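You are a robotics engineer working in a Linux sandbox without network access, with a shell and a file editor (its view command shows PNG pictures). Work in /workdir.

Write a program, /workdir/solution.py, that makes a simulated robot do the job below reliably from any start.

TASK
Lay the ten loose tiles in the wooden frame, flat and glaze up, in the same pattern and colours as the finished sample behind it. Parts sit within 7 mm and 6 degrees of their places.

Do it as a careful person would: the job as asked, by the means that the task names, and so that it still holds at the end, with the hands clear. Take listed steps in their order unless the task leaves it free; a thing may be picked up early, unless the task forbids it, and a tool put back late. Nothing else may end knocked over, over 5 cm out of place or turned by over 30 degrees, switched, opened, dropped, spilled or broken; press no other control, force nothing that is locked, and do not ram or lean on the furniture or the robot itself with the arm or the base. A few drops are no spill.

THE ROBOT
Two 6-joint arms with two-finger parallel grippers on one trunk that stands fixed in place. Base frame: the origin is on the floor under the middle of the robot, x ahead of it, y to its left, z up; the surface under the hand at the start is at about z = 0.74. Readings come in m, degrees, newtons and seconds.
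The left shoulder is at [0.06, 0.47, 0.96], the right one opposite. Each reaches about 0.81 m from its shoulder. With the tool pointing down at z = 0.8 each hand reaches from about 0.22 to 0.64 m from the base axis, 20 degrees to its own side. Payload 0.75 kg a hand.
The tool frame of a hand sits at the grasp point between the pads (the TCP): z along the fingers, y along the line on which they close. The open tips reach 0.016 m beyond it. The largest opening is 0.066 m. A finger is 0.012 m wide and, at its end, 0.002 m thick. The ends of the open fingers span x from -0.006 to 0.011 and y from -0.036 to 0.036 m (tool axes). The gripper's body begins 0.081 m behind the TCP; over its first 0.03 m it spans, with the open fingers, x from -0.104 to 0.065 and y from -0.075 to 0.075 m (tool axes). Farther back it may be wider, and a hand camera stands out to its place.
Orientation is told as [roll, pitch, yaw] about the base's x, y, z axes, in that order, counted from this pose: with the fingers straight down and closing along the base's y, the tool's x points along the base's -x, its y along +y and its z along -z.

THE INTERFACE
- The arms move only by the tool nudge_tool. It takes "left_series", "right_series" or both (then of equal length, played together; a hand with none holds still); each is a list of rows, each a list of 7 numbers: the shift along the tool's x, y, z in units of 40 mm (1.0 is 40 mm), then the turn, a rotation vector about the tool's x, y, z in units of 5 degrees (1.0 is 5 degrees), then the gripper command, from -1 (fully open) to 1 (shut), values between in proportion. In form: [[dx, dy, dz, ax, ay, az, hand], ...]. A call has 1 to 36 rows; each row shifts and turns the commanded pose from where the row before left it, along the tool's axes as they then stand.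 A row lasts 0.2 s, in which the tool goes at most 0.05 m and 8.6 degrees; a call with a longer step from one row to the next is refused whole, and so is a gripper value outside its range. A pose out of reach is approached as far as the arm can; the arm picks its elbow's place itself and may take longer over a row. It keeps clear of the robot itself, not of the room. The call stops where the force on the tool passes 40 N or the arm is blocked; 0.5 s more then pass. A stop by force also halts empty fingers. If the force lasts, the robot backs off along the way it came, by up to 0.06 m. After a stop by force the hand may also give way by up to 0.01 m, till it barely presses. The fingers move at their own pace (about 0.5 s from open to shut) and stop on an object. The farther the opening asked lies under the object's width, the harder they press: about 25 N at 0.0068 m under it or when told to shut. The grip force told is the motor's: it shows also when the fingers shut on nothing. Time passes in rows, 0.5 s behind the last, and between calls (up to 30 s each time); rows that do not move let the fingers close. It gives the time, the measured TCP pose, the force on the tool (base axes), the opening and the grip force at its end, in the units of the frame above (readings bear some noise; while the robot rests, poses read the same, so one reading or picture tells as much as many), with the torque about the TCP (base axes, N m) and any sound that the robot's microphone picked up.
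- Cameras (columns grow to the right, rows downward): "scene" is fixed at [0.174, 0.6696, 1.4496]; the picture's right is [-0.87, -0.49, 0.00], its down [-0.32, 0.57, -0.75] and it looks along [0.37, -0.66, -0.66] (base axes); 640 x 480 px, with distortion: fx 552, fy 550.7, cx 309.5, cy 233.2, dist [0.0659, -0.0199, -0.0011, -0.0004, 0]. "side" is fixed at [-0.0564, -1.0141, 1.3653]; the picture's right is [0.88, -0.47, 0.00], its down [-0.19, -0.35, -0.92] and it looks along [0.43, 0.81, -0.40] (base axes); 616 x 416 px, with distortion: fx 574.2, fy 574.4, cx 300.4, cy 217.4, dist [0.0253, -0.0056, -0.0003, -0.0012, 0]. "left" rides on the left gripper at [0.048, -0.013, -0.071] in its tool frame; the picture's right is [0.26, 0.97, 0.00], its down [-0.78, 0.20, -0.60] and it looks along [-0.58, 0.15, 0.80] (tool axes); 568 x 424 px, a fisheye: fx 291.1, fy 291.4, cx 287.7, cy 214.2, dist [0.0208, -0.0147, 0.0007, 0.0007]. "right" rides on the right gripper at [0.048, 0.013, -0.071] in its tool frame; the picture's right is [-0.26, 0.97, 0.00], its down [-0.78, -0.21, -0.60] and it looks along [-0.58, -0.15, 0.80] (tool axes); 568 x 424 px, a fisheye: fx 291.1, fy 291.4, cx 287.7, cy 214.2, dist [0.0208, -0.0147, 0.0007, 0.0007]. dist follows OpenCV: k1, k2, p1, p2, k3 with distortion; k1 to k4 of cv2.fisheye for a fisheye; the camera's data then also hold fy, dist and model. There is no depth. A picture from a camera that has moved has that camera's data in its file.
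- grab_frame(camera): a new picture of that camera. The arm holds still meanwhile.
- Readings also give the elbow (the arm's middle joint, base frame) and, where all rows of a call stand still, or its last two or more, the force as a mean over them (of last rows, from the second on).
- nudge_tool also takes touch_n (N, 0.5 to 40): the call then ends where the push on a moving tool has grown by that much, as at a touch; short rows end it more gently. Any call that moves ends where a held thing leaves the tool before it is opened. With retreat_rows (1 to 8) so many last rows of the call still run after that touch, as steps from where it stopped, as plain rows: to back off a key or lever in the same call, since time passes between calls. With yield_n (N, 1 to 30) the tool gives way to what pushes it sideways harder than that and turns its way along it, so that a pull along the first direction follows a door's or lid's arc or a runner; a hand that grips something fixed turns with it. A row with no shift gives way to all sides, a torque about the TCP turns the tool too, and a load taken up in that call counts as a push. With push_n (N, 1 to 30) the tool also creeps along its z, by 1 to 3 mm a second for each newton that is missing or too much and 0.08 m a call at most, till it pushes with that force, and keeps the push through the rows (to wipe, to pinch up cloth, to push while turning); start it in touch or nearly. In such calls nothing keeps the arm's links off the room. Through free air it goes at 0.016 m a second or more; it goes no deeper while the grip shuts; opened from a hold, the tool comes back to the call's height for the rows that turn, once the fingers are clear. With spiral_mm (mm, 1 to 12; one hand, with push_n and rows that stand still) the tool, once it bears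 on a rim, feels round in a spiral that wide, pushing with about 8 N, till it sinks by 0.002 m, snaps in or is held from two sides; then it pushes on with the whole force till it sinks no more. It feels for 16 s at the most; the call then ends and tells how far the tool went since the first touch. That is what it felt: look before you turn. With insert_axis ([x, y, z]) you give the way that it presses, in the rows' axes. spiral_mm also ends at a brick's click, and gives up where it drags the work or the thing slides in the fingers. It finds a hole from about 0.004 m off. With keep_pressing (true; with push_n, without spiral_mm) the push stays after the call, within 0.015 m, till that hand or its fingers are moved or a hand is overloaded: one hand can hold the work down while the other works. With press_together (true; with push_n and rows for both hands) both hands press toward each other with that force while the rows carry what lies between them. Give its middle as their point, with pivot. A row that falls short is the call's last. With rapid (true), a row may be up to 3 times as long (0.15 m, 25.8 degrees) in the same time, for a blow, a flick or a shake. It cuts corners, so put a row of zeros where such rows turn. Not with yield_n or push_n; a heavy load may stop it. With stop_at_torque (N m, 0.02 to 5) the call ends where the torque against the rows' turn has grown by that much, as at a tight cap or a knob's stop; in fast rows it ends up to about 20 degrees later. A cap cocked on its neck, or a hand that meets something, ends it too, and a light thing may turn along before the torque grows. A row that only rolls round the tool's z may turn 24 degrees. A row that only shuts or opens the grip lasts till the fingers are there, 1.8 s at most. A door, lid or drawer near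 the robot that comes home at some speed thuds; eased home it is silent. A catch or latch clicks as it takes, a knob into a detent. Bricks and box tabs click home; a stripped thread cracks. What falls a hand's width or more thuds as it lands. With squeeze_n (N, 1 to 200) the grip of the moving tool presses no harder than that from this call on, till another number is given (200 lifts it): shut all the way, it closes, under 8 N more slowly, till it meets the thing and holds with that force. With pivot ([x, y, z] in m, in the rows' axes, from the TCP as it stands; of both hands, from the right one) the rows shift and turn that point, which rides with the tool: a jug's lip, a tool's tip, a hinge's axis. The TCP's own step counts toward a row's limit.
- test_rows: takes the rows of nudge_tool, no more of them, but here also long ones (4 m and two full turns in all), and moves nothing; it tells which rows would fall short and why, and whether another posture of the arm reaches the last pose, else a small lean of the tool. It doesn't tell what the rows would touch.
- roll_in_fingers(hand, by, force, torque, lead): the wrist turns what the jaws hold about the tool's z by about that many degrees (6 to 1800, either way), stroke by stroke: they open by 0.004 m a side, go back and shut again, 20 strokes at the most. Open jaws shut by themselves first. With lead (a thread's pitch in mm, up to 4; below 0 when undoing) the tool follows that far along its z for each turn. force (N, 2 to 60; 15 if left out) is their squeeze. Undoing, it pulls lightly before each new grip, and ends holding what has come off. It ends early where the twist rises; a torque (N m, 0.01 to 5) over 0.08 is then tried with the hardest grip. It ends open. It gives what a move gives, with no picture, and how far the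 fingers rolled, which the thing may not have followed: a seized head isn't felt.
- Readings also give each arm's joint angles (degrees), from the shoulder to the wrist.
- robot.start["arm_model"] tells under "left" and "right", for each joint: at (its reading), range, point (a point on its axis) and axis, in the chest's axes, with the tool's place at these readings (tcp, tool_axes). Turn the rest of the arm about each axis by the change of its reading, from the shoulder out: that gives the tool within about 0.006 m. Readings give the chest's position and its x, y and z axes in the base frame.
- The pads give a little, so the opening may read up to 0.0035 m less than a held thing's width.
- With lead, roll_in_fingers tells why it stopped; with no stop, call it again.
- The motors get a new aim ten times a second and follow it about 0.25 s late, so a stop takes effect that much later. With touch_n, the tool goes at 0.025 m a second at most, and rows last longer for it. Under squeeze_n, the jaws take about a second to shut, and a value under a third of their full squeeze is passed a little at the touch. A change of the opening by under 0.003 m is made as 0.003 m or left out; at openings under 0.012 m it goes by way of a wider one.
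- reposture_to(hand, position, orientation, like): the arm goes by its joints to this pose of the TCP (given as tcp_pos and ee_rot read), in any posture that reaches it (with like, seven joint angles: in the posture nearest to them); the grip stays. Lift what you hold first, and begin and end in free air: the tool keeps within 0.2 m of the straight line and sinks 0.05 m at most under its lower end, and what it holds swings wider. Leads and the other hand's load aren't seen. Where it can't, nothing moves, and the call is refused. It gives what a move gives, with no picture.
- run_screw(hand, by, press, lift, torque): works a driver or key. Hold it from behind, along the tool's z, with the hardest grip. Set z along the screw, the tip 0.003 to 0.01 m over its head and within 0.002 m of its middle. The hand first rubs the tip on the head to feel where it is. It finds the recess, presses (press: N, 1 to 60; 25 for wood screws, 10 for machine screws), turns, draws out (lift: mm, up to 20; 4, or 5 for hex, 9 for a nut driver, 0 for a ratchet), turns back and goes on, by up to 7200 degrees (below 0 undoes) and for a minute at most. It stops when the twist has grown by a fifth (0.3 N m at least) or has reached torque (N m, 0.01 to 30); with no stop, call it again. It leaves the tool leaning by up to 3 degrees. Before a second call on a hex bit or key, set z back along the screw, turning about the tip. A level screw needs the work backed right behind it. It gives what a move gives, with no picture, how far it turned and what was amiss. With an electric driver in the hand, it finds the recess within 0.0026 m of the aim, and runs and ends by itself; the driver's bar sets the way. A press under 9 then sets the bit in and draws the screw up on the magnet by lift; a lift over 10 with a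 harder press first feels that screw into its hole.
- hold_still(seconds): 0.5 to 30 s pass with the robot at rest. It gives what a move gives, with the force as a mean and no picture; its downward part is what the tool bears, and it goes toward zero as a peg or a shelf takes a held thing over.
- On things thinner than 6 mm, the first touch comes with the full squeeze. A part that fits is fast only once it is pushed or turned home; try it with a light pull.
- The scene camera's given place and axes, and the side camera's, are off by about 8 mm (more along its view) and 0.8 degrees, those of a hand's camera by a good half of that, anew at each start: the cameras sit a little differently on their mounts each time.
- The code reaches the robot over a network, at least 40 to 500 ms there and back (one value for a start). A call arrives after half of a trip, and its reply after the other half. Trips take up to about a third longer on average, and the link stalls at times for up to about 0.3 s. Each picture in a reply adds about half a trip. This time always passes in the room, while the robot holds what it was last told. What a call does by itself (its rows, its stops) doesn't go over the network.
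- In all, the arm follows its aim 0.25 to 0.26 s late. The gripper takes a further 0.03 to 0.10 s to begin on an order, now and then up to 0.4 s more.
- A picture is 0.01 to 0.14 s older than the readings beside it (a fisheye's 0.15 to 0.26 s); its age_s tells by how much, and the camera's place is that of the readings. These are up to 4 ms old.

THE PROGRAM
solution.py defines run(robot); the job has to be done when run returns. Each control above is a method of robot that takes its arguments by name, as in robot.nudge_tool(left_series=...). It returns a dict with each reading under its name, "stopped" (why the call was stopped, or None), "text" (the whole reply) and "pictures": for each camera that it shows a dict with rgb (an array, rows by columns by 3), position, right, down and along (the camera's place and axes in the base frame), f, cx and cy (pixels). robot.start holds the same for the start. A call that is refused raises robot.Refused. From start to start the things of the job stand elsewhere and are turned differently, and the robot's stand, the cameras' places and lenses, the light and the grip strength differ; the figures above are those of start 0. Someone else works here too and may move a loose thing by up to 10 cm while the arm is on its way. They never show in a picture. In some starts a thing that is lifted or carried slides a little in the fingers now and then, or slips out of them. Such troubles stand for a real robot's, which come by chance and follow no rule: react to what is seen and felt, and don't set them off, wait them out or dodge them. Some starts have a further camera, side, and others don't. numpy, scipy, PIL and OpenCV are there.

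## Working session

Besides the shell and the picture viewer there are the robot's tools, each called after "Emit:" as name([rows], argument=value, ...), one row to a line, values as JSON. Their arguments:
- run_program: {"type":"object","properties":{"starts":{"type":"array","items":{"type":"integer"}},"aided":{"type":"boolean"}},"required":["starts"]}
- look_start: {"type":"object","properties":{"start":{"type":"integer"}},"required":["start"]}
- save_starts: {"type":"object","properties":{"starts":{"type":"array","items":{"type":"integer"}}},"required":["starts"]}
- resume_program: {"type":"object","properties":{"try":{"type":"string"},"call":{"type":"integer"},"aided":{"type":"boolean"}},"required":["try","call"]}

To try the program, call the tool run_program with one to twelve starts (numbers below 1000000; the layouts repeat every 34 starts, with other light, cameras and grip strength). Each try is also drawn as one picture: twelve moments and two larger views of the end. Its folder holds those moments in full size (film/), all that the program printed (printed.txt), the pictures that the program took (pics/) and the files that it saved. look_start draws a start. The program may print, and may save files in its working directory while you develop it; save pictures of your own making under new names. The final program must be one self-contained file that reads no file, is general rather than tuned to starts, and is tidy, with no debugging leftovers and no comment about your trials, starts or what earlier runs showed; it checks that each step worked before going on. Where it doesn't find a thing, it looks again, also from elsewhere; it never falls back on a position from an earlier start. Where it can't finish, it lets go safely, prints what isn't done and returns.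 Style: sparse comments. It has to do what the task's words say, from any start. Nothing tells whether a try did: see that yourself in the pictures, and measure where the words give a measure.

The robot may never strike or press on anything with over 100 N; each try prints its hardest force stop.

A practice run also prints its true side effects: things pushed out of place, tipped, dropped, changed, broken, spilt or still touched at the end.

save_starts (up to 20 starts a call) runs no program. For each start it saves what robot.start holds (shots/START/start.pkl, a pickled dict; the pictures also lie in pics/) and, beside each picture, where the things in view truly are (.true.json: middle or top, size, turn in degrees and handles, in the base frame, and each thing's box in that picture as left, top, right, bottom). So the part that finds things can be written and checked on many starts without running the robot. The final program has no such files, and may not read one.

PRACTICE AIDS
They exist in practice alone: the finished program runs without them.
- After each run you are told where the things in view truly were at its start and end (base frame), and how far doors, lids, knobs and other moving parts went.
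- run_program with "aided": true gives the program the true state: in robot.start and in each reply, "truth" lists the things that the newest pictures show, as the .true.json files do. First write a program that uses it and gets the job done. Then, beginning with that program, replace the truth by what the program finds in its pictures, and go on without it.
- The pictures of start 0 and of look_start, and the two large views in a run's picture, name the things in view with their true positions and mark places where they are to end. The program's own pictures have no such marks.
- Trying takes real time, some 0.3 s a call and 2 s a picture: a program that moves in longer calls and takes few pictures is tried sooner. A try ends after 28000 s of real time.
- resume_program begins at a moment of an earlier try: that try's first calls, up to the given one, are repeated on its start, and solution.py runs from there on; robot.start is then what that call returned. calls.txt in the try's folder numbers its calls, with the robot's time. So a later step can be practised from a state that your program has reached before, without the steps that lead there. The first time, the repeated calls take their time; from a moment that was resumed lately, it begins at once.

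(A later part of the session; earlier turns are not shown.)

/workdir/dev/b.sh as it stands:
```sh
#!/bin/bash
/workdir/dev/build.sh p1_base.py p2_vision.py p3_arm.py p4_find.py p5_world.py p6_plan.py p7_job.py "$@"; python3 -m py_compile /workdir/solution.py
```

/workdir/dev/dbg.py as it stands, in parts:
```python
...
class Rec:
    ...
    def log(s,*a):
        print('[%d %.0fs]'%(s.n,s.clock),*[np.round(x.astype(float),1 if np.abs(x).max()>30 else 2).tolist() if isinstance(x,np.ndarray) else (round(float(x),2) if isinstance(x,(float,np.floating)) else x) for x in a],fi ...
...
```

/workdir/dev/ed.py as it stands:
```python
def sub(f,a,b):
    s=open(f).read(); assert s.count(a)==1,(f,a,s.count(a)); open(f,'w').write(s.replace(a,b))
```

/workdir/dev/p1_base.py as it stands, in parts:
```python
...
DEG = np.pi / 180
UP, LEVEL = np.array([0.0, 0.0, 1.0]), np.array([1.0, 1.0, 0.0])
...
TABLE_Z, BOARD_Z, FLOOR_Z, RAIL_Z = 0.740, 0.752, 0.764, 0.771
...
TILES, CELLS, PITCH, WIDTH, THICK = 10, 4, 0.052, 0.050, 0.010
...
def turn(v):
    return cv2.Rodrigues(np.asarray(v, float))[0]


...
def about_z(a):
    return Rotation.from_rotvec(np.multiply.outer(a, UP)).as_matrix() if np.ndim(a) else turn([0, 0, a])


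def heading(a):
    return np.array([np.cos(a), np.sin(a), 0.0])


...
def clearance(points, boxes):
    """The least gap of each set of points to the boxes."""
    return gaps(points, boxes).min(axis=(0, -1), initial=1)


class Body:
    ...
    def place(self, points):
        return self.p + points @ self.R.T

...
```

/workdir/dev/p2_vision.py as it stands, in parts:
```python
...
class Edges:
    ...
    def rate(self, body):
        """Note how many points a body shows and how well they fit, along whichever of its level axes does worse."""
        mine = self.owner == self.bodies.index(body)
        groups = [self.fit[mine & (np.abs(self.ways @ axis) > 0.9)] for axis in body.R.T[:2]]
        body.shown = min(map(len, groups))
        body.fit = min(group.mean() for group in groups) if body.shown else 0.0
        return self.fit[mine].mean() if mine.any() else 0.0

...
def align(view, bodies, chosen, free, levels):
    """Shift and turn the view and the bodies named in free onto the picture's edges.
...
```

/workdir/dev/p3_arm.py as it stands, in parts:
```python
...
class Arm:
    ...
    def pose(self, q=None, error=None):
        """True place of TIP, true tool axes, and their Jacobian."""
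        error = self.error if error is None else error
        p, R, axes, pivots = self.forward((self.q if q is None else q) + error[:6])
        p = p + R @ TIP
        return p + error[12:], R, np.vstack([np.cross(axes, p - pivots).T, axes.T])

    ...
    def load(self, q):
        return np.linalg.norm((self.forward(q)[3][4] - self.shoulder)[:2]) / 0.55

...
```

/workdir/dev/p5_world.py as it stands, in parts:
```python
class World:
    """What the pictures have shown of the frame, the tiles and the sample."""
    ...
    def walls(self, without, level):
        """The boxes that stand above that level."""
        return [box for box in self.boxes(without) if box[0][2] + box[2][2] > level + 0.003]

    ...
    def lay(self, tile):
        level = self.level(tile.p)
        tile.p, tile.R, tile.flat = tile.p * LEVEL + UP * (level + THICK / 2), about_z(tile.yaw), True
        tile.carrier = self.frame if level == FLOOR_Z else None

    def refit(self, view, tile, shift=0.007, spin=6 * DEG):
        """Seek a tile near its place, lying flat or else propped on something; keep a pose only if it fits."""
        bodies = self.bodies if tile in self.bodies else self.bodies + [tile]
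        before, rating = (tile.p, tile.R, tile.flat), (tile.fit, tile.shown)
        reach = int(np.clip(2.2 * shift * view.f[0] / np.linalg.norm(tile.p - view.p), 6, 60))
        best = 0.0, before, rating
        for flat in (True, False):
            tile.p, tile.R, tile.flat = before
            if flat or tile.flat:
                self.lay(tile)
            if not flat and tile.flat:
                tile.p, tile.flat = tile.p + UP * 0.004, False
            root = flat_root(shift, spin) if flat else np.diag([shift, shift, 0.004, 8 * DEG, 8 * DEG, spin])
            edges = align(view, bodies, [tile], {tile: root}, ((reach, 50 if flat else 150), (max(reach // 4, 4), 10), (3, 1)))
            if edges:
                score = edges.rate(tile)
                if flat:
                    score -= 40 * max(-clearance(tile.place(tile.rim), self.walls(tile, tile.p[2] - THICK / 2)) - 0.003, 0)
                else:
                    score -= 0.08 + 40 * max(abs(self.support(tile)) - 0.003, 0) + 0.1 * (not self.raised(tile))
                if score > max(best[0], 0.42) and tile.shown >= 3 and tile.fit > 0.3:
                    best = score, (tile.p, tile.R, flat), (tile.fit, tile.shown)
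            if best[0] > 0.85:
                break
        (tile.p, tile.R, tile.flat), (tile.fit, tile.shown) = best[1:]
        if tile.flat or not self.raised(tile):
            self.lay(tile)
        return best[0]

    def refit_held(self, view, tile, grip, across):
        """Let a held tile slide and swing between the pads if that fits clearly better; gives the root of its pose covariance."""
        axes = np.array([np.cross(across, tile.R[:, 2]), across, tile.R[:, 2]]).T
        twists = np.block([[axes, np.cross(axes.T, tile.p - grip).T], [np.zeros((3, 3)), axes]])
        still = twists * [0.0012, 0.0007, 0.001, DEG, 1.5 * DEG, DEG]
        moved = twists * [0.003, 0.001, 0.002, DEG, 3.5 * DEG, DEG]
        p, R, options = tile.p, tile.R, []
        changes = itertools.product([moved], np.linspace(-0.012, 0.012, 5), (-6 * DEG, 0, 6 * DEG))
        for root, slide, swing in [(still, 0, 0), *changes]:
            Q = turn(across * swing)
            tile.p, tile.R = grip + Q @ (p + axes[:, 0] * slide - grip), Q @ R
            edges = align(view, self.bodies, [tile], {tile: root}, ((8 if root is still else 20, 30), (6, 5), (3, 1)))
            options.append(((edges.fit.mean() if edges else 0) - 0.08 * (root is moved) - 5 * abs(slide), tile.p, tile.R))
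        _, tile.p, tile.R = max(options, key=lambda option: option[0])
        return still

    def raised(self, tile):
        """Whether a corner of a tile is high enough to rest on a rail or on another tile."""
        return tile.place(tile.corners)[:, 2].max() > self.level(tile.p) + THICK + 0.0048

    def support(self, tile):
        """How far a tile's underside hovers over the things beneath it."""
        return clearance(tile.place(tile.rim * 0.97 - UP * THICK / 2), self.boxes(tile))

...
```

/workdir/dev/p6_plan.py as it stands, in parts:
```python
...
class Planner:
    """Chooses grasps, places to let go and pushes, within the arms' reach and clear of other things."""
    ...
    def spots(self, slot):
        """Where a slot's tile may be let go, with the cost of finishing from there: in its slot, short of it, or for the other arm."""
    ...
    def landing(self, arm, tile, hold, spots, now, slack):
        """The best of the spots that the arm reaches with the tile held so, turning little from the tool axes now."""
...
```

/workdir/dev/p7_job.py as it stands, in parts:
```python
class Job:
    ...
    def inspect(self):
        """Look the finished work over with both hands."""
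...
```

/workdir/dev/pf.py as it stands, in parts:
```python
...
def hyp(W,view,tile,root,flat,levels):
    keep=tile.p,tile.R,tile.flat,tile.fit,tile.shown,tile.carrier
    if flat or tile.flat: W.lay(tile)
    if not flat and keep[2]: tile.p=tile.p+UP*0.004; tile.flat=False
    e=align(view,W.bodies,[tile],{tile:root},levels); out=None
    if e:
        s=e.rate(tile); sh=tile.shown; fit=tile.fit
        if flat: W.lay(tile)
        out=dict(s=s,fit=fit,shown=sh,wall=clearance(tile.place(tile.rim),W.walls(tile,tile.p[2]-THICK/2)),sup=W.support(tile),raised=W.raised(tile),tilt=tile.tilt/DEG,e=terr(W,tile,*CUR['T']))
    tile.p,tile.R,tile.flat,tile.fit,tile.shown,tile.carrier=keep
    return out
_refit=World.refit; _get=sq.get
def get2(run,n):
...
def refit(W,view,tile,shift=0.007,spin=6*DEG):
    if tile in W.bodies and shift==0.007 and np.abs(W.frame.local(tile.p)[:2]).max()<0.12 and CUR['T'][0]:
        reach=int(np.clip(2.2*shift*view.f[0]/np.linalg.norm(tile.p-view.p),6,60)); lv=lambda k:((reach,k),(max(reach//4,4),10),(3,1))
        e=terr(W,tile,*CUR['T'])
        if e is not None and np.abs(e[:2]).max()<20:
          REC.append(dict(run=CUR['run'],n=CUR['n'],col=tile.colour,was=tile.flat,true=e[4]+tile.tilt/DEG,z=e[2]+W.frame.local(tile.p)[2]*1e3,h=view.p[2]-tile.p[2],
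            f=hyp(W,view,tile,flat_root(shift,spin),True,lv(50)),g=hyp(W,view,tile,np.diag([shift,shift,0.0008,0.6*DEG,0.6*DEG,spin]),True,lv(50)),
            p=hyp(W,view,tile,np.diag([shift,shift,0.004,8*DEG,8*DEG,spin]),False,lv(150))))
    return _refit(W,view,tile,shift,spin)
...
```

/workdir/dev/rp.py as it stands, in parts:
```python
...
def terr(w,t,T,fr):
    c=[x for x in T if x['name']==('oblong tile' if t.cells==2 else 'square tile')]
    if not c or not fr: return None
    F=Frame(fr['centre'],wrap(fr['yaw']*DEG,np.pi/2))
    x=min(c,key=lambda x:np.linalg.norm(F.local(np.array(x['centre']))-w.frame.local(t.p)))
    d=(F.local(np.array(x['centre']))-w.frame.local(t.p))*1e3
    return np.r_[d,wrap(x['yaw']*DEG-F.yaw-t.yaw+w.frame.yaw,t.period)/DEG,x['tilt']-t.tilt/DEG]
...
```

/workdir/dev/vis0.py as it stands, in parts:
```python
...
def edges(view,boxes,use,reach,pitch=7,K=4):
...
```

```bash
cd /workdir/dev; cat > pf2.py <<'E'
import pickle,numpy as np
np.set_printoptions(precision=1,suppress=True,linewidth=200)
R=[r for r in pickle.load(open('pf.pkl','rb')) if r['f'] and r['g'] and r['p']]
fs=lambda h:h['s']-40*max(-h['wall']-0.003,0)
ps=lambda h:h['s']-40*max(abs(h['sup'])-0.003,0)-0.1*(not h['raised'])
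P=[r for r in R if r['true']>1.5]; F=[r for r in R if r['true']<=1.5 and abs(r['z']-5)<1]
print(len(P),len(F))
for r in P: print(r['run'][1:],r['n'],r['col'][0],int(r['was']),'true %.0f'%r['true'],'h %.0f'%(r['h']*1e3),'f %.2f g %.2f p %.2f'%(fs(r['f']),fs(r['g']),ps(r['p'])),'wall %.1f'%(r['g']['wall']*1e3),r['p']['raised'],r['p']['shown'],r['p']['e'])
for k in 'fg':
    print(k,'mean',np.mean([fs(r[k]) for r in F]).round(3),'err',np.sqrt(np.mean([np.clip(r[k]['e'],-5,5)**2 for r in F],0)).round(2).tolist())
    for th in(0.04,0.08,0.12,0.16,0.2):
        isp=lambda r:r['p']['raised'] and fs(r[k])<0.85 and ps(r['p'])-th>max(fs(r[k]),0.42) and r['p']['shown']>=3 and r['p']['fit']>0.3
        print('  ',th,'false prop',sum(map(isp,F)),'true prop',sum(map(isp,P)))
for r in F:
    if r['p']['raised'] and ps(r['p'])-0.06>max(fs(r['g']),0.42): print('F',r['run'][1:],r['n'],r['col'][0],int(r['was']),'h %.0f'%(r['h']*1e3),'f %.2f g %.2f p %.2f'%(fs(r['f']),fs(r['g']),ps(r['p'])),'wall %.1f'%(r['g']['wall']*1e3),'sup %.1f'%(r['p']['sup']*1e3),r['p']['shown'],r['p']['e'])
E
python3 pf2.py
```

```text
41 1075
16_start10 215 y 1 true 8 h 73 f 0.38 g 0.37 p 0.78 wall 0.2 True 26 [-0.5  1.   0.  -0.7 -0.6]
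16_start11 47 y 1 true 9 h 67 f 0.32 g 0.34 p 0.67 wall -2.0 True 28 [ 0.5  0.4  0.5 -0.6 -0.3]
16_start11 153 w 1 true 4 h 70 f 0.55 g 0.56 p 0.88 wall -1.7 True 44 [-1.   0.   0.8 -0.4 -0.5]
16_start11 165 w 0 true 4 h 60 f 0.59 g 0.58 p 0.80 wall -4.3 True 19 [-1.  -0.2  0.9  1.4 -0.5]
16_start11 184 w 0 true 4 h 71 f 0.52 g 0.57 p 0.97 wall -2.0 True 14 [-0.5  0.2  0.8 -0.3 -0.3]
16_start11 198 w 0 true 4 h 72 f 0.65 g 0.67 p 0.70 wall -4.9 False 14 [ 0.8 -1.9  2.6  1.   1.5]
16_start11 208 w 1 true 4 h 53 f 0.40 g 0.51 p 0.63 wall -1.7 True 17 [-10.4   0.5   0.2   1.2   2.7]
16_start11 218 w 1 true 4 h 57 f 0.52 g 0.54 p 0.96 wall -2.0 True 29 [-0.4  0.4  0.5 -0.1 -0.6]
16_start13 104 y 1 true 9 h 68 f 0.34 g 0.45 p 0.57 wall -2.0 True 26 [-1.1 -0.5 -1.1 -0.9 -7.5]
16_start13 313 y 1 true 9 h 58 f 0.34 g 0.50 p 0.58 wall -2.0 True 26 [-1.9  0.6 -1.6  0.5 -6.8]
16_start2 152 w 1 true 4 h 76 f 0.55 g 0.60 p 0.88 wall -0.1 True 42 [-0.4  0.9  0.8  0.1 -0.6]
16_start2 298 g 1 true 4 h 85 f 0.56 g 0.60 p 0.66 wall -0.4 True 29 [-0.2  0.2 -0.2  1.   2.1]
16_start3 345 g 1 true 4 h 70 f 0.65 g 0.65 p 0.73 wall 1.0 True 36 [-0.2 -0.7 -0.6 -0.7  2. ]
16_start3 347 g 0 true 4 h 60 f 0.29 g 0.57 p 0.70 wall -4.6 True 14 [-1.1 -1.1 -1.   0.5  0.9]
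16_start4 273 y 1 true 8 h 62 f 0.34 g 0.41 p 0.58 wall -2.0 True 26 [-0.9  0.6 -0.2 -1.3 -3.3]
16_start4 312 g 1 true 4 h 70 f 0.62 g 0.64 p 0.58 wall 0.3 True 36 [ 0.  -1.  -1.5  0.   1.1]
16_start6 73 y 1 true 9 h 69 f 0.32 g 0.34 p 0.68 wall -2.0 True 29 [-0.1 -0.2  0.1 -0.3 -0. ]
16_start6 167 w 1 true 4 h 72 f 0.52 g 0.58 p 0.86 wall -0.1 True 38 [ 0.4  0.8  0.5  0.4 -0.7]
16_start6 186 w 0 true 4 h 72 f 0.50 g 0.65 p 0.86 wall -2.0 True 14 [ 0.5 -0.4  2.3 -0.3 -0.4]
16_start7 241 y 1 true 9 h 69 f 0.34 g 0.52 p 0.75 wall -2.0 True 24 [-0.4  0.5  1.1 -0.5 -0.1]
16_start7 285 g 1 true 12 h 85 f 0.27 g 0.27 p 0.59 wall -5.0 True 40 [-0.3 -1.3  1.3 -0.5 -0.1]
17_start15 375 w 1 true 4 h 88 f 0.60 g 0.64 p 0.98 wall -2.0 True 17 [-0.2  0.3 -0.1 -0.   0.1]
17_start16 297 g 1 true 4 h 80 f 0.54 g 0.61 p 0.78 wall 1.1 True 34 [-0.1 -0.1  0.7 -0.2  0.6]
17_start16 386 g 1 true 4 h 88 f 0.66 g 0.68 p 0.89 wall -2.0 True 15 [ 0.4  0.   0.9  0.3 -0.1]
17_start18 115 g 1 true 12 h 84 f 0.32 g 0.35 p 0.62 wall -3.2 True 25 [-0.6  0.2  1.3 -0.4  0.2]
17_start20 58 y 0 true 9 h 77 f 0.56 g 0.63 p 0.70 wall -2.0 True 16 [-1.4 -0.8  1.2  0.2  0.7]
17_start21 257 g 1 true 4 h 85 f 0.60 g 0.66 p 0.68 wall -0.9 True 29 [-0.1 -1.2 -0.4  0.1  2.3]
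17_start22 46 y 1 true 8 h 56 f 0.32 g 0.33 p 0.60 wall -0.1 True 22 [ 0.3  0.4  0.4 -0.5 -0.9]
17_start22 352 g 1 true 4 h 84 f 0.67 g 0.70 p 0.89 wall -1.8 True 17 [-0.1  0.7  0.4  0.   0.3]
17_start22 358 g 0 true 4 h 60 f 0.50 g 0.60 p 0.79 wall -2.0 True 29 [ 0.4  0.7  0.  -0.3  0.6]
17_start22 376 g 1 true 4 h 83 f 0.61 g 0.63 p 0.89 wall -2.0 True 30 [-0.1  0.   0.1  0.5  0.3]
17_start23 229 y 1 true 8 h 57 f 0.35 g 0.31 p 0.61 wall -2.0 True 20 [-0.1 -0.3  0.1  0.3 -0.5]
17_start23 346 g 1 true 4 h 81 f 0.61 g 0.69 p 0.89 wall -2.0 True 19 [-0.1  0.4  0.4 -0.1  0.2]
17_start26 52 y 1 true 9 h 74 f 0.35 g 0.36 p 0.74 wall -2.0 True 29 [-0.9 -0.1  0.5 -0.7 -0.2]
17_start26 95 y 0 true 10 h 76 f 0.46 g 0.48 p 0.72 wall -2.0 True 19 [-0.4 -0.7  0.3  0.2  0.1]
17_start26 106 y 0 true 9 h 72 f 0.48 g 0.52 p 0.72 wall -2.0 True 19 [-0.9 -0.6  0.8 -0.1 -0.4]
17_start26 114 y 0 true 9 h 16 f 0.19 g 0.24 p 0.70 wall -2.8 True 19 [-2.1 -0.4  0.7  0.4  0.1]
17_start26 132 y 1 true 13 h 61 f 0.29 g 0.30 p 0.73 wall -2.0 True 30 [-0.4  1.   0.2  0.9  0.3]
17_start26 141 y 0 true 11 h 60 f 0.54 g 0.54 p 0.80 wall -2.0 True 20 [-1.9 -0.7  0.7 -0.  -0.2]
17_start26 150 y 0 true 11 h 58 f 0.50 g 0.51 p 0.79 wall -2.0 True 20 [-1.7 -0.9  1.2  0.  -0.1]
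17_start26 179 y 0 true 9 h 74 f 0.47 g 0.51 p 0.74 wall -2.0 True 19 [-0.8 -0.8  0.8 -0.2  0.1]
f mean 0.781 err [1.12, 1.05, 0.0, 0.43, 0.0]
   0.04 false prop 41 true prop 38
   0.08 false prop 24 true prop 38
   0.12 false prop 13 true prop 35
   0.16 false prop 6 true prop 33
   0.2 false prop 2 true prop 27
g mean 0.805 err [1.12, 1.0, 0.0, 0.43, 0.0]
   0.04 false prop 34 true prop 37
   0.08 false prop 17 true prop 34
   0.12 false prop 9 true prop 32
   0.16 false prop 3 true prop 31
   0.2 false prop 1 true prop 23
F 16_start11 516 g 1 h 164 f 0.66 g 0.66 p 0.80 wall 0.0 sup 0.6 31 [ 3.1  3.7 -8.   1.4 -4.2]
F 16_start11 519 g 0 h 148 f 0.70 g 0.70 p 0.77 wall -0.3 sup 0.2 21 [ 5.1 -0.3 -7.6 -0.1 -1.8]
F 16_start3 483 g 1 h 155 f 0.71 g 0.71 p 0.78 wall -0.4 sup 1.7 28 [ 3.6 -0.6 -3.8  0.1 -2.7]
F 16_start4 498 g 1 h 160 f 0.68 g 0.68 p 0.77 wall 0.7 sup 0.8 28 [ 3.8  2.4 -4.4  2.9 -1. ]
F 16_start4 501 g 0 h 159 f 0.70 g 0.72 p 0.80 wall 0.7 sup 0.7 18 [ 3.5 -2.4 -5.   2.2 -1.3]
F 17_start12 355 g 1 h 158 f 0.62 g 0.63 p 0.77 wall 0.2 sup 1.0 27 [ 5.3  4.1 -7.   1.  -4.5]
F 17_start12 358 g 0 h 155 f 0.63 g 0.65 p 0.74 wall -0.1 sup 0.0 27 [ 4.9  0.3 -7.  -0.6 -5.4]
F 17_start17 378 g 1 h 170 f 0.69 g 0.69 p 0.86 wall -0.9 sup 0.1 18 [ 3.2  2.6 -5.6  1.  -3.2]
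F 17_start18 386 w 1 h 109 f 0.68 g 0.71 p 0.86 wall -2.8 sup 0.4 28 [ 2.7 -2.5 -7.3 -1.7 -6.6]
F 17_start18 413 g 1 h 167 f 0.75 g 0.78 p 0.85 wall -0.3 sup 0.8 28 [ 3.9 -2.  -4.2 -0.7 -3.5]
F 17_start18 416 g 0 h 161 f 0.71 g 0.75 p 0.90 wall 0.1 sup 0.7 17 [ 2.7  1.4 -3.1 -0.9 -2.4]
F 17_start18 425 g 1 h 169 f 0.73 g 0.75 p 0.87 wall 0.2 sup 1.2 27 [ 3.2 -2.  -5.7 -1.2 -3.7]
F 17_start18 437 g 1 h 167 f 0.72 g 0.74 p 0.85 wall 0.3 sup 1.1 28 [ 3.  -3.6 -5.9 -1.1 -4.1]
F 17_start18 440 g 0 h 161 f 0.83 g 0.74 p 0.83 wall 1.3 sup 0.7 18 [ 2.   1.2 -4.5 -0.5 -2.7]
F 17_start20 440 g 1 h 158 f 0.80 g 0.81 p 0.89 wall 0.2 sup 0.0 24 [ 5.1  1.6 -3.2 -0.1 -2.4]
F 17_start20 446 g 1 h 159 f 0.80 g 0.80 p 0.87 wall 0.2 sup 0.1 23 [ 3.4  1.4 -3.3 -0.1 -2.3]
F 17_start23 438 g 1 h 163 f 0.81 g 0.81 p 0.93 wall 2.0 sup 1.2 23 [ 2.2 -1.1 -6.7 -0.3 -2.9]
F 17_start23 449 g 0 h 99 f 0.66 g 0.63 p 0.86 wall 1.0 sup 0.6 19 [ 1.6 -2.2 -3.6 -0.2 -4. ]
F 17_start23 451 g 0 h 159 f 0.78 g 0.82 p 0.91 wall -0.0 sup 2.2 18 [ 1.  -0.8 -3.6  0.3 -2.9]
F 17_start26 468 g 0 h 105 f 0.69 g 0.67 p 0.79 wall 0.4 sup 1.3 33 [ 3.4 -3.1 -7.8  0.4 -7.2]
F 17_start26 555 g 0 h 105 f 0.70 g 0.75 p 0.90 wall 0.3 sup -0.2 12 [ 2.  -0.4 -4.   0.4 -5. ]
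F 17_start26 577 g 1 h 111 f 0.72 g 0.76 p 0.92 wall -0.2 sup -1.6 12 [ 1.7 -2.6 -3.  -0.8 -5.2]
```

```bash
cd /workdir/dev; python3 - <<'E'
from ed import sub
sub('pf.py',"wall=clearance(tile.place(tile.rim),","low=tile.place(tile.corners)[:,2].min()-FLOOR_Z,high=tile.place(tile.corners)[:,2].max()-FLOOR_Z-THICK,wall=clearance(tile.place(tile.rim)-UP*0.02,")
sub('pf.py',"g=hyp(W,view,tile,np.diag([shift,shift,0.0008,0.6*DEG,0.6*DEG,spin]),True,lv(50)),","g=hinged(W,view,tile,shift,spin,lv(30)),")
sub('pf.py',"_refit=World.refit;",'''def hinged(W,view,tile,shift,spin,levels):
    keep=tile.p,tile.R,tile.flat,tile.fit,tile.shown,tile.carrier; outs=[]
    for k in range(4):
        tile.p,tile.R=keep[:2]; W.lay(tile); tile.flat=False
        n=heading(k*np.pi/2); arm=tile.R@(n*tile.half); axis=np.cross(tile.R@n,UP); a=0.008/(2*np.linalg.norm(arm))
        tile.p,tile.R=tile.p+UP*0.004,turn(axis*a)@tile.R
        root=np.c_[np.diag([shift,shift,0.0005,0.5*DEG,0.5*DEG,spin]),np.r_[UP*0.004,axis*a]*0.2]
        e=align(view,W.bodies,[tile],{tile:root},levels)
        if e:
            s=e.rate(tile)
            outs.append(dict(s=s,fit=tile.fit,shown=tile.shown,low=tile.place(tile.corners)[:,2].min()-FLOOR_Z,high=tile.place(tile.corners)[:,2].max()-FLOOR_Z-THICK,sup=W.support(tile),
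               over=clearance(tile.place(tile.rim[tile.rim@n>(tile.rim@n).max()-1e-6])-UP*0.03,W.walls(tile,FLOOR_Z)),raised=W.raised(tile),tilt=tile.tilt/DEG,e=terr(W,tile,*CUR['T'])))
    tile.p,tile.R,tile.flat,tile.fit,tile.shown,tile.carrier=keep
    return outs
_refit=World.refit;''')
E
time python3 pf.py '016_start*' '017_start*' '018_start*' 2>&1 | tail -5
```

```text
1118
real	5m16.682s
user	10m18.522s
sys	0m2.234s
```

```bash
cd /workdir/dev; cat > pf2.py <<'E'
import pickle,numpy as np
np.set_printoptions(precision=1,suppress=True,linewidth=200)
R=[r for r in pickle.load(open('pf.pkl','rb')) if r['f'] and r['g'] and r['p']]
fs=lambda h:h['s']-min(40*max(-h['wall']-0.003,0),0.15)
ps=lambda h:h['s']-40*max(abs(h['sup'])-0.003,0)-0.1*(not h['raised'])
p2=lambda h:ps(h)-40*max(min(h['low']-0.0015,0.006-h['low']),0)
hs=lambda h:h['s']-40*max(h['over']-0.0005,0)
best=lambda r:max(r['g'],key=hs)
P=[r for r in R if r['true']>1.5]; F=[r for r in R if r['true']<=1.5 and abs(r['z']-5)<1]
def show(t,r): print(t,r['run'][1:3]+r['run'][9:],r['n'],r['col'][0],int(r['was']),'t%.0f'%r['true'],'h%.0f'%(r['h']*1e3),'f %.2f w%.0f p %.2f lo%.1f hi%.1f'%(fs(r['f']),r['f']['wall']*1e3,ps(r['p']),r['p']['low']*1e3,r['p']['high']*1e3),'H %.2f ov%.1f'%(hs(best(r)),best(r)['over']*1e3),best(r)['e'])
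for r in P:
    if min(p2(r['p']),hs(best(r)))-fs(r['f'])<0.2: show('P',r)
for nm,fn in(('p',lambda r:ps(r['p'])*r['p']['raised']),('p2',lambda r:p2(r['p'])*r['p']['raised']),('hinge',lambda r:hs(best(r)))):
    print(nm,[(th,sum(fs(r['f'])<0.85 and fn(r)-th>max(fs(r['f']),0.42) for r in F),sum(fn(r)-th>max(fs(r['f']),0.42) for r in P)) for th in(0,0.04,0.08,0.12,0.16)].__repr__().replace('np.int64',''))
for r in F:
    if fs(r['f'])<0.85 and max(r['p']['raised']*ps(r['p'])-0.03,hs(best(r)))-0.06>max(fs(r['f']),0.42): show('F',r)
E
python3 pf2.py
```

```text
P 1611 198 w 0 t4 h72 f 0.54 w-8 p 0.70 lo-1.1 hi3.8 H 0.75 ov-2.6 [-2.1 -3.   2.2  3.4  0.1]
P 162 298 g 1 t4 h85 f 0.56 w-2 p 0.66 lo1.4 hi5.0 H 0.73 ov-0.1 [ 0.   1.  -0.3  0.7 -0.5]
P 163 345 g 1 t4 h70 f 0.65 w1 p 0.73 lo1.5 hi5.6 H 0.74 ov0.7 [-0.5 -0.7 -0.  -0.  -0.2]
P 164 312 g 1 t4 h70 f 0.62 w0 p 0.58 lo1.8 hi7.2 H 0.67 ov0.5 [-0.  -0.6 -0.5  0.2 -0.2]
P 1716 297 g 1 t4 h80 f 0.54 w0 p 0.78 lo-0.8 hi5.5 H 0.73 ov0.4 [ 0.2 -0.5  0.2 -0.3 -0.1]
P 1720 58 y 0 t9 h77 f 0.56 w-2 p 0.70 lo-0.8 hi6.5 H 0.68 ov-1.9 [-1.  -1.   0.7  0.3  0.3]
P 1721 257 g 1 t4 h85 f 0.60 w-1 p 0.68 lo1.8 hi4.9 H 0.70 ov0.1 [ 0.1 -0.1  0.2 -0.   0.4]
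P 1722 376 g 1 t4 h83 f 0.61 w-3 p 0.89 lo-0.5 hi6.3 H 0.81 ov-0.3 [-0.  -0.1 -0.   0.6  0.3]
p [(0, (75), (39)), (0.04, (41), (39)), (0.08, (24), (39)), (0.12, (13), (36)), (0.16, (6), (34))]
p2 [(0, (58), (39)), (0.04, (32), (39)), (0.08, (18), (38)), (0.12, (6), (36)), (0.16, (5), (34))]
hinge [(0, (152), (41)), (0.04, (61), (41)), (0.08, (22), (40)), (0.12, (10), (36)), (0.16, (3), (35))]
F 1610 400 g 1 t0 h91 f 0.76 w-1 p 0.84 lo-1.8 hi-0.6 H 0.83 ov0.4 [ 1.7 -2.   0.3 -0.1 -0.7]
F 1610 457 g 1 t0 h164 f 0.69 w-0 p 0.76 lo1.8 hi6.3 H 0.81 ov0.3 [ 2.9 -1.5 -2.5  0.4 -6. ]
F 1611 516 g 1 t0 h164 f 0.66 w-0 p 0.80 lo3.9 hi12.0 H 0.66 ov0.7 [-0.4  2.8 -3.5  1.8 -3.6]
F 1613 406 g 1 t0 h95 f 0.81 w1 p 0.84 lo-1.4 hi-0.5 H 0.90 ov1.0 [-0.2 -0.1  0.6 -0.1 -0.8]
F 162 321 g 0 t0 h60 f 0.44 w-13 p 0.56 lo-0.6 hi1.0 H 0.73 ov1.4 [ 0.8  1.   0.   2.2 -0.2]
F 1624 539 g 1 t0 h55 f 0.64 w-2 p 0.62 lo-0.2 hi1.4 H 0.72 ov-2.4 [ 4.3  1.8 -0.5  0.  -1. ]
F 1624 584 g 1 t0 h55 f 0.56 w-5 p 0.57 lo0.1 hi2.9 H 0.64 ov-3.9 [ 3.7 -0.3 -0.5  1.  -0.5]
F 1624 608 w 1 t0 h76 f 0.65 w1 p 0.89 lo-1.5 hi-1.1 H 0.76 ov-1.0 [ 2.7 -0.9 -1.7  1.1 -2.1]
F 1624 610 g 1 t0 h155 f 0.68 w1 p 0.71 lo1.7 hi3.6 H 0.75 ov1.1 [ 3.1 -1.7 -1.6 -0.4 -1.6]
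F 1624 613 g 1 t0 h162 f 0.69 w-1 p 0.81 lo2.0 hi6.0 H 0.74 ov0.8 [-0.8  1.2 -1.6  0.2 -1.4]
F 163 184 w 1 t0 h49 f 0.80 w2 p 0.86 lo-0.7 hi0.0 H 0.90 ov1.8 [ 1.1  0.3  0.3 -0.6 -0.3]
F 164 453 g 1 t0 h102 f 0.61 w-0 p 0.60 lo1.3 hi2.3 H 0.68 ov0.0 [ 0.2  0.4 -1.   0.4 -0.8]
F 164 501 g 0 t0 h159 f 0.70 w0 p 0.80 lo3.8 hi6.3 H 0.74 ov-0.9 [ 3.  -2.8 -3.7  1.3 -3.7]
F 166 288 b 1 t0 h60 f 0.49 w-9 p 0.51 lo1.2 hi1.6 H 0.65 ov-3.4 [ 0.7  1.1 -0.7 -0.6 -1.2]
F 167 401 w 1 t0 h166 f 0.71 w-1 p 0.68 lo-1.8 hi0.0 H 0.78 ov-3.2 [ 1.1  4.2 -1.6 -0.  -3.4]
F 167 404 g 1 t0 h157 f 0.75 w1 p 0.75 lo-1.0 hi3.6 H 0.82 ov-1.0 [ 2.3 -2.5 -2.7 -0.7 -3.3]
F 168 531 g 1 t0 h60 f 0.68 w-2 p 0.65 lo0.4 hi1.1 H 0.75 ov-1.6 [ 2.9  0.8 -0.9  1.  -0.9]
F 168 556 b 1 t0 h160 f 0.71 w-0 p 0.73 lo0.2 hi3.9 H 0.86 ov-0.5 [ 2.2  1.5 -1.8 -0.5 -4.3]
F 169 235 w 1 t0 h53 f 0.66 w-2 p 0.67 lo-0.2 hi0.6 H 0.74 ov0.8 [-0.1 -0.2 -0.7  0.7 -0.4]
F 169 455 b 1 t0 h60 f 0.58 w1 p 0.67 lo-0.9 hi-0.6 H 0.67 ov2.0 [ 1.5 -1.4  0.2  1.  -1.2]
F 1712 355 g 1 t0 h158 f 0.62 w0 p 0.77 lo3.0 hi11.0 H 0.63 ov1.3 [ 3.4  3.1 -3.9  0.7 -3.7]
F 1712 358 b 1 t0 h163 f 0.71 w-2 p 0.75 lo0.2 hi5.0 H 0.78 ov-1.0 [ 1.3  1.4 -2.7  1.7 -6.4]
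F 1712 358 g 0 t0 h155 f 0.63 w0 p 0.74 lo2.6 hi11.5 H 0.68 ov2.2 [ 2.9  1.  -3.2  1.6 -3.2]
F 1716 123 w 1 t0 h28 f 0.59 w20 p 0.69 lo-1.4 hi5.3 H -0.25 ov21.5 [-0.3  1.5 -0.5  0.4 -0.9]
F 1716 155 w 1 t0 h58 f 0.83 w1 p 0.68 lo-1.4 hi2.6 H 0.96 ov0.5 [-1.   0.6  0.2 -0.  -0.4]
F 1716 307 g 0 t0 h85 f 0.51 w0 p 0.52 lo2.0 hi6.8 H 0.58 ov1.8 [ 0.2  0.1 -1.1  0.2 -2.9]
F 1717 352 g 1 t0 h75 f 0.63 w-1 p 0.58 lo-4.1 hi-0.8 H 0.76 ov-0.3 [-0.   0.4  0.  -1.3 -1.6]
F 1717 378 g 1 t0 h170 f 0.69 w-1 p 0.86 lo2.9 hi8.3 H 0.76 ov1.0 [ 2.   1.2 -2.5  0.6 -5.6]
F 1718 386 w 1 t0 h109 f 0.68 w-3 p 0.86 lo0.8 hi13.8 H 0.77 ov-2.2 [ 1.4 -1.6 -4.3 -1.  -4.7]
F 1718 413 g 1 t0 h167 f 0.75 w-1 p 0.85 lo0.7 hi7.6 H 0.79 ov0.9 [ 3.3 -1.6 -3.2 -0.8 -3.1]
F 1718 416 g 0 t0 h161 f 0.71 w-0 p 0.90 lo1.1 hi5.2 H 0.83 ov1.6 [ 2.   0.9 -2.1 -1.2 -2.4]
F 1718 425 g 1 t0 h169 f 0.73 w-0 p 0.87 lo2.1 hi9.3 H 0.77 ov1.5 [ 2.2 -1.2 -3.7 -1.3 -3.2]
F 1718 437 g 1 t0 h167 f 0.72 w0 p 0.85 lo1.9 hi9.9 H 0.76 ov1.5 [ 1.8 -2.6 -3.7 -1.2 -3.3]
F 1719 411 g 1 t0 h165 f 0.68 w-1 p 0.81 lo4.1 hi9.0 H 0.76 ov1.1 [ 0.9  3.7 -4.2  2.2 -3.9]
F 1720 359 g 1 t0 h90 f 0.80 w0 p 0.84 lo-0.6 hi2.9 H 0.90 ov-0.5 [ 0.2 -7.  -1.9 -0.8 -2.6]
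F 1720 401 g 1 t0 h58 f 0.70 w-3 p 0.67 lo0.7 hi2.5 H 0.76 ov-1.0 [ 3.8  1.3 -1.2 -0.4 -1.2]
F 1720 428 g 1 t0 h157 f 0.79 w0 p 0.89 lo1.1 hi5.2 H 0.89 ov0.2 [ 2.2  1.5 -2.2 -0.6 -2.5]
F 1720 440 g 1 t0 h158 f 0.80 w0 p 0.89 lo1.2 hi5.2 H 0.87 ov0.2 [ 4.5  1.1 -2.2 -0.4 -2.4]
F 1720 446 g 1 t0 h159 f 0.80 w0 p 0.87 lo1.4 hi5.2 H 0.86 ov0.3 [ 2.8  0.8 -2.2 -0.4 -2.4]
F 1721 218 y 1 t0 h66 f 0.56 w0 p 0.58 lo-2.0 hi8.1 H 0.63 ov0.5 [-0.4  1.2 -3.7 -0.5 -9.9]
F 1721 354 y 1 t0 h216 f 0.28 w-8 p 0.49 lo3.9 hi7.8 H 0.52 ov-5.7 [-8.3  1.5 -3.9  0.6 -8.7]
F 1721 367 g 0 t0 h89 f 0.50 w-0 p 0.39 lo0.5 hi2.6 H 0.66 ov-0.6 [ 1.4  1.3 -1.7 -0.6 -4.5]
F 1722 386 g 0 t0 h103 f 0.61 w2 p 0.37 lo-0.8 hi3.4 H 0.86 ov1.1 [-0.3  0.3 -3.8 -0.9 -4.5]
F 1722 446 b 1 t0 h162 f 0.66 w-1 p 0.66 lo2.3 hi3.3 H 0.73 ov-0.3 [ 2.1  3.  -3.8 -2.5 -8.7]
F 1723 175 b 1 t0 h55 f 0.63 w0 p 0.63 lo-1.6 hi4.0 H 0.72 ov0.2 [ 0.6 -0.8 -1.3 -1.9 -4.8]
F 1723 322 g 1 t0 h80 f 0.69 w-0 p 0.67 lo0.5 hi2.7 H 0.77 ov0.2 [-0.7 -2.1 -1.7 -0.5 -1.3]
F 1723 362 g 0 t0 h109 f 0.79 w1 p 0.88 lo-1.7 hi8.0 H 0.82 ov0.9 [-0.2  0.1 -1.2 -0.3 -4.4]
F 1723 438 g 1 t0 h163 f 0.81 w2 p 0.93 lo4.1 hi9.2 H 0.83 ov0.3 [ 1.1 -0.9 -3.9 -0.7 -3.4]
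F 1723 449 g 0 t0 h99 f 0.66 w1 p 0.86 lo0.5 hi6.6 H 0.64 ov1.0 [ 2.2  0.  -3.2 -0.1 -7.4]
F 1723 451 g 0 t0 h159 f 0.78 w0 p 0.91 lo2.3 hi4.9 H 0.83 ov-0.1 [ 0.7 -1.8 -3.7 -0.7 -3.5]
F 1726 247 w 1 t0 h38 f 0.57 w25 p 0.70 lo-2.5 hi12.8 H 0.03 ov23.8 [ 0.3 -0.8  0.8  1.  -0.4]
F 1726 468 g 0 t0 h105 f 0.69 w1 p 0.79 lo1.3 hi14.3 H 0.76 ov0.1 [ 2.7 -2.5 -5.4  0.8 -5.4]
F 1726 555 g 0 t0 h105 f 0.70 w0 p 0.90 lo-0.3 hi8.2 H 0.86 ov-0.1 [ -0.4  -0.9  -4.1  -0.3 -10.2]
F 1726 577 g 1 t0 h111 f 0.72 w-0 p 0.92 lo-1.7 hi7.6 H 0.88 ov0.2 [ -0.5  -0.6  -4.5  -0.3 -10.7]
```

```bash
cd /workdir/dev; cat > /tmp/e4.py <<'E'
import sys; sys.path.insert(0,'/workdir/dev')
from ed import sub
f='p5_world.py'
sub(f,'''                score = edges.rate(tile)
                if flat:
                    score -= 40 * max(-clearance(tile.place(tile.rim), self.walls(tile, tile.p[2] - THICK / 2)) - 0.003, 0)
                else:
                    score -= 0.08 + 40 * max(abs(self.support(tile)) - 0.003, 0) + 0.1 * (not self.raised(tile))
''','''                score = edges.rate(tile) - self.oddness(tile)
''')
sub(f,"if best[0] > 0.85:","if best[0] > 0.72:")
sub(f,'''    def refit_held(''','''    def oddness(self, tile):
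        """How much speaks against a tile's pose: cutting into a wall, hovering, or being propped at all."""
        level = self.level(tile.p)
        if tile.flat:
            return 40 * np.clip(-clearance(tile.place(tile.rim) - UP * 0.02, self.walls(tile, level)) - 0.003, 0, 0.003)
        low = tile.place(tile.corners)[:, 2].min() - level
        hover = max(abs(self.support(tile)) - 0.003, min(low - 0.0015, 0.006 - low), 0)
        return 0.08 + 40 * hover + 0.1 * (not self.raised(tile))

    def refit_held(''')
E
python3 /tmp/e4.py; cat > o_prop.py <<'E'
_berth, _snug, _set = Planner.berth, Planner.snug, Job.set_down
BAD = {'slot': None, 'seen': [], 'rng': np.random.default_rng(5)}
def berth(self, slot):
    b, room = _berth(self, slot)
    return (b + BAD['off'], room) if BAD['slot'] is slot else (b, room)
def snug(self, arm, slot, landing, hold):
    return landing if BAD['slot'] is slot else _snug(self, arm, slot, landing, hold)
def set_down(self, slot):
    plan, w = self.plan, self.world
    l = plan.landing(self.arm, self.held, self.hold, plan.spots(slot), self.arm.pose()[1], 0.0015)
    if slot in BAD['seen'] or not l.lined or l.cost > 0.9:
        return _set(self, slot)
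    b = _berth(plan, slot)[0]; opts = []
    for k in range(4):
        way = heading(k * np.pi / 2)
        for d in np.arange(0.002, 0.014, 0.0005):
            if clearance(b + way * d + slot.tile.rim @ about_z(w.frame.yaw + slot.yaw).T - UP * 0.02, w.walls(slot.tile, FLOOR_Z)) < -0.0025:
                opts.append(way * d); break
    BAD['seen'].append(slot)
    if not opts: return _set(self, slot)
    BAD['slot'], BAD['off'] = slot, opts[BAD['rng'].integers(len(opts))]
    self.robot.log('BAD', BAD['off'] * 1e3)
    try: _set(self, slot)
    finally: BAD['slot'] = None
    self.inspect(); self.inspected = False
Planner.berth, Planner.snug, Job.set_down = berth, snug, set_down
E
./b.sh h1.py o_prop.py
```

```text
(no output)
```

Emit:
run_program(starts=[29,30,31,32], aided=true)

```text
start 29: the program ran to its end; ended at 1053 s after 736 calls; force stops 0; side effects: none; picture: runs/020_start29/film.png
truly, at the start (base frame, m): oblong tile middle [0.465, 0.245, 0.757], turned -87.0 degrees; square tile middle [0.5, 0.36, 0.757], turned -85.0 degrees; oblong tile middle [0.55, -0.225, 0.757], turned -92.0 degrees; oblong tile middle [0.635, 0.245, 0.757], turned -93.0 degrees; oblong tile middle [0.635, -0.225, 0.757], turned -88.0 degrees; oblong tile middle [0.465, -0.225, 0.757], turned -86.0 degrees; oblong tile middle [0.55, 0.245, 0.757], turned -91.0 degrees; square tile middle [0.595, 0.36, 0.757], turned -94.0 degrees; square tile middle [0.595, -0.34, 0.757], turned -87.0 degrees; square tile middle [0.5, -0.34, 0.757], turned -96.0 degrees; wooden frame middle [0.545, 0.01, 0.761], turned -90.0 degrees; tile kit board middle [0.555, 0.01, 0.746], turned -90.0 degrees
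truly, at the end (base frame, m): oblong tile middle [0.468, 0.063, 0.769], turned -90.0 degrees; square tile middle [0.472, -0.013, 0.769], turned -90.0 degrees; oblong tile middle [0.598, 0.037, 0.769], turned 0.0 degrees; oblong tile middle [0.547, 0.088, 0.769], turned 0.0 degrees; oblong tile middle [0.573, -0.042, 0.769], turned -90.0 degrees; oblong tile middle [0.493, -0.069, 0.769], turned 0.0 degrees; oblong tile middle [0.522, 0.012, 0.769], turned -90.0 degrees; square tile middle [0.623, 0.087, 0.769], turned -90.0 degrees; square tile middle [0.623, -0.013, 0.769], turned -90.0 degrees; square tile middle [0.623, -0.069, 0.769], turned -90.0 degrees
All tiles are laid.
calls 736 clock 1052.7

start 30: the program ran to its end; ended at 158 s after 58 calls; force stops 0; side effects: none; picture: runs/020_start30/film.png
truly, at the start (base frame, m): oblong tile middle [0.465, 0.195, 0.757], turned -87.0 degrees; square tile middle [0.5, 0.31, 0.757], turned -85.0 degrees; oblong tile middle [0.55, -0.275, 0.757], turned -92.0 degrees; oblong tile middle [0.635, 0.195, 0.757], turned -93.0 degrees; oblong tile middle [0.635, -0.275, 0.757], turned -88.0 degrees; oblong tile middle [0.465, -0.275, 0.757], turned -86.0 degrees; oblong tile middle [0.55, 0.195, 0.757], turned -91.0 degrees; square tile middle [0.595, 0.31, 0.757], turned -94.0 degrees; square tile middle [0.595, -0.39, 0.757], turned -87.0 degrees; square tile middle [0.5, -0.39, 0.757], turned -96.0 degrees; wooden frame middle [0.545, -0.04, 0.761], turned -90.0 degrees; tile kit board middle [0.555, -0.04, 0.746], turned -90.0 degrees
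truly, at the end (base frame, m): oblong tile middle [0.465, 0.195, 0.757], turned -87.0 degrees; square tile middle [0.5, 0.31, 0.757], turned -85.0 degrees; oblong tile middle [0.55, -0.275, 0.757], turned -92.0 degrees; oblong tile middle [0.635, 0.195, 0.757], turned -93.0 degrees; oblong tile middle [0.635, -0.275, 0.757], turned -88.0 degrees; oblong tile middle [0.465, -0.275, 0.757], turned -86.0 degrees; oblong tile middle [0.55, 0.195, 0.757], turned -91.0 degrees; square tile middle [0.595, 0.31, 0.757], turned -94.0 degrees; square tile middle [0.595, -0.39, 0.757], turned -87.0 degrees; square tile middle [0.5, -0.39, 0.757], turned -96.0 degrees
Stopped, as the tiles and the sample could not be matched. Not laid: all tiles.
calls 58 clock 158.1

start 31: the program ran to its end; ended at 1086 s after 726 calls; force stops 0; side effects: none; picture: runs/020_start31/film.png
truly, at the start (base frame, m): oblong tile middle [0.465, 0.245, 0.757], turned -87.0 degrees; square tile middle [0.5, 0.36, 0.757], turned -85.0 degrees; oblong tile middle [0.55, -0.225, 0.757], turned -92.0 degrees; oblong tile middle [0.635, 0.245, 0.757], turned -93.0 degrees; oblong tile middle [0.635, -0.225, 0.757], turned -88.0 degrees; oblong tile middle [0.465, -0.225, 0.757], turned -86.0 degrees; oblong tile middle [0.55, 0.245, 0.757], turned -91.0 degrees; square tile middle [0.595, 0.36, 0.757], turned -94.0 degrees; square tile middle [0.595, -0.34, 0.757], turned -87.0 degrees; square tile middle [0.5, -0.34, 0.757], turned -96.0 degrees; wooden frame middle [0.545, 0.01, 0.761], turned -90.0 degrees; tile kit board middle [0.555, 0.01, 0.746], turned -90.0 degrees
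truly, at the end (base frame, m): oblong tile middle [0.469, 0.063, 0.769], turned -90.0 degrees; square tile middle [0.472, -0.013, 0.769], turned -90.0 degrees; oblong tile middle [0.598, 0.038, 0.769], turned 0.0 degrees; oblong tile middle [0.548, 0.089, 0.769], turned 0.0 degrees; oblong tile middle [0.574, -0.04, 0.769], turned -90.0 degrees; oblong tile middle [0.493, -0.068, 0.769], turned 0.0 degrees; oblong tile middle [0.522, 0.011, 0.769], turned -90.0 degrees; square tile middle [0.624, 0.089, 0.769], turned -90.0 degrees; square tile middle [0.624, -0.014, 0.769], turned -90.0 degrees; square tile middle [0.624, -0.068, 0.769], turned -90.0 degrees
All tiles are laid.
calls 726 clock 1085.7

start 32: the program ran to its end; ended at 998 s after 692 calls; force stops 0; side effects: none; picture: runs/020_start32/film.png
truly, at the start (base frame, m): oblong tile middle [0.465, 0.245, 0.757], turned -87.0 degrees; square tile middle [0.5, 0.36, 0.757], turned -85.0 degrees; oblong tile middle [0.55, -0.225, 0.757], turned -92.0 degrees; oblong tile middle [0.635, 0.245, 0.757], turned -93.0 degrees; oblong tile middle [0.635, -0.225, 0.757], turned -88.0 degrees; oblong tile middle [0.465, -0.225, 0.757], turned -86.0 degrees; oblong tile middle [0.55, 0.245, 0.757], turned -91.0 degrees; square tile middle [0.595, 0.36, 0.757], turned -94.0 degrees; square tile middle [0.595, -0.34, 0.757], turned -87.0 degrees; square tile middle [0.5, -0.34, 0.757], turned -96.0 degrees; wooden frame middle [0.545, 0.01, 0.761], turned -90.0 degrees; tile kit board middle [0.555, 0.01, 0.746], turned -90.0 degrees
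truly, at the end (base frame, m): oblong tile middle [0.469, 0.064, 0.769], turned -89.0 degrees; square tile middle [0.472, -0.013, 0.769], turned -87.0 degrees; oblong tile middle [0.599, 0.04, 0.769], turned 0.0 degrees; oblong tile middle [0.549, 0.09, 0.769], turned 0.0 degrees; oblong tile middle [0.575, -0.038, 0.769], turned -89.0 degrees; oblong tile middle [0.496, -0.066, 0.769], turned 1.0 degrees; oblong tile middle [0.522, 0.011, 0.769], turned -89.0 degrees; square tile middle [0.625, 0.09, 0.769], turned -90.0 degrees; square tile middle [0.624, -0.012, 0.769], turned -88.0 degrees; square tile middle [0.625, -0.064, 0.769], turned -90.0 degrees
All tiles are laid.
calls 692 clock 998.4
```

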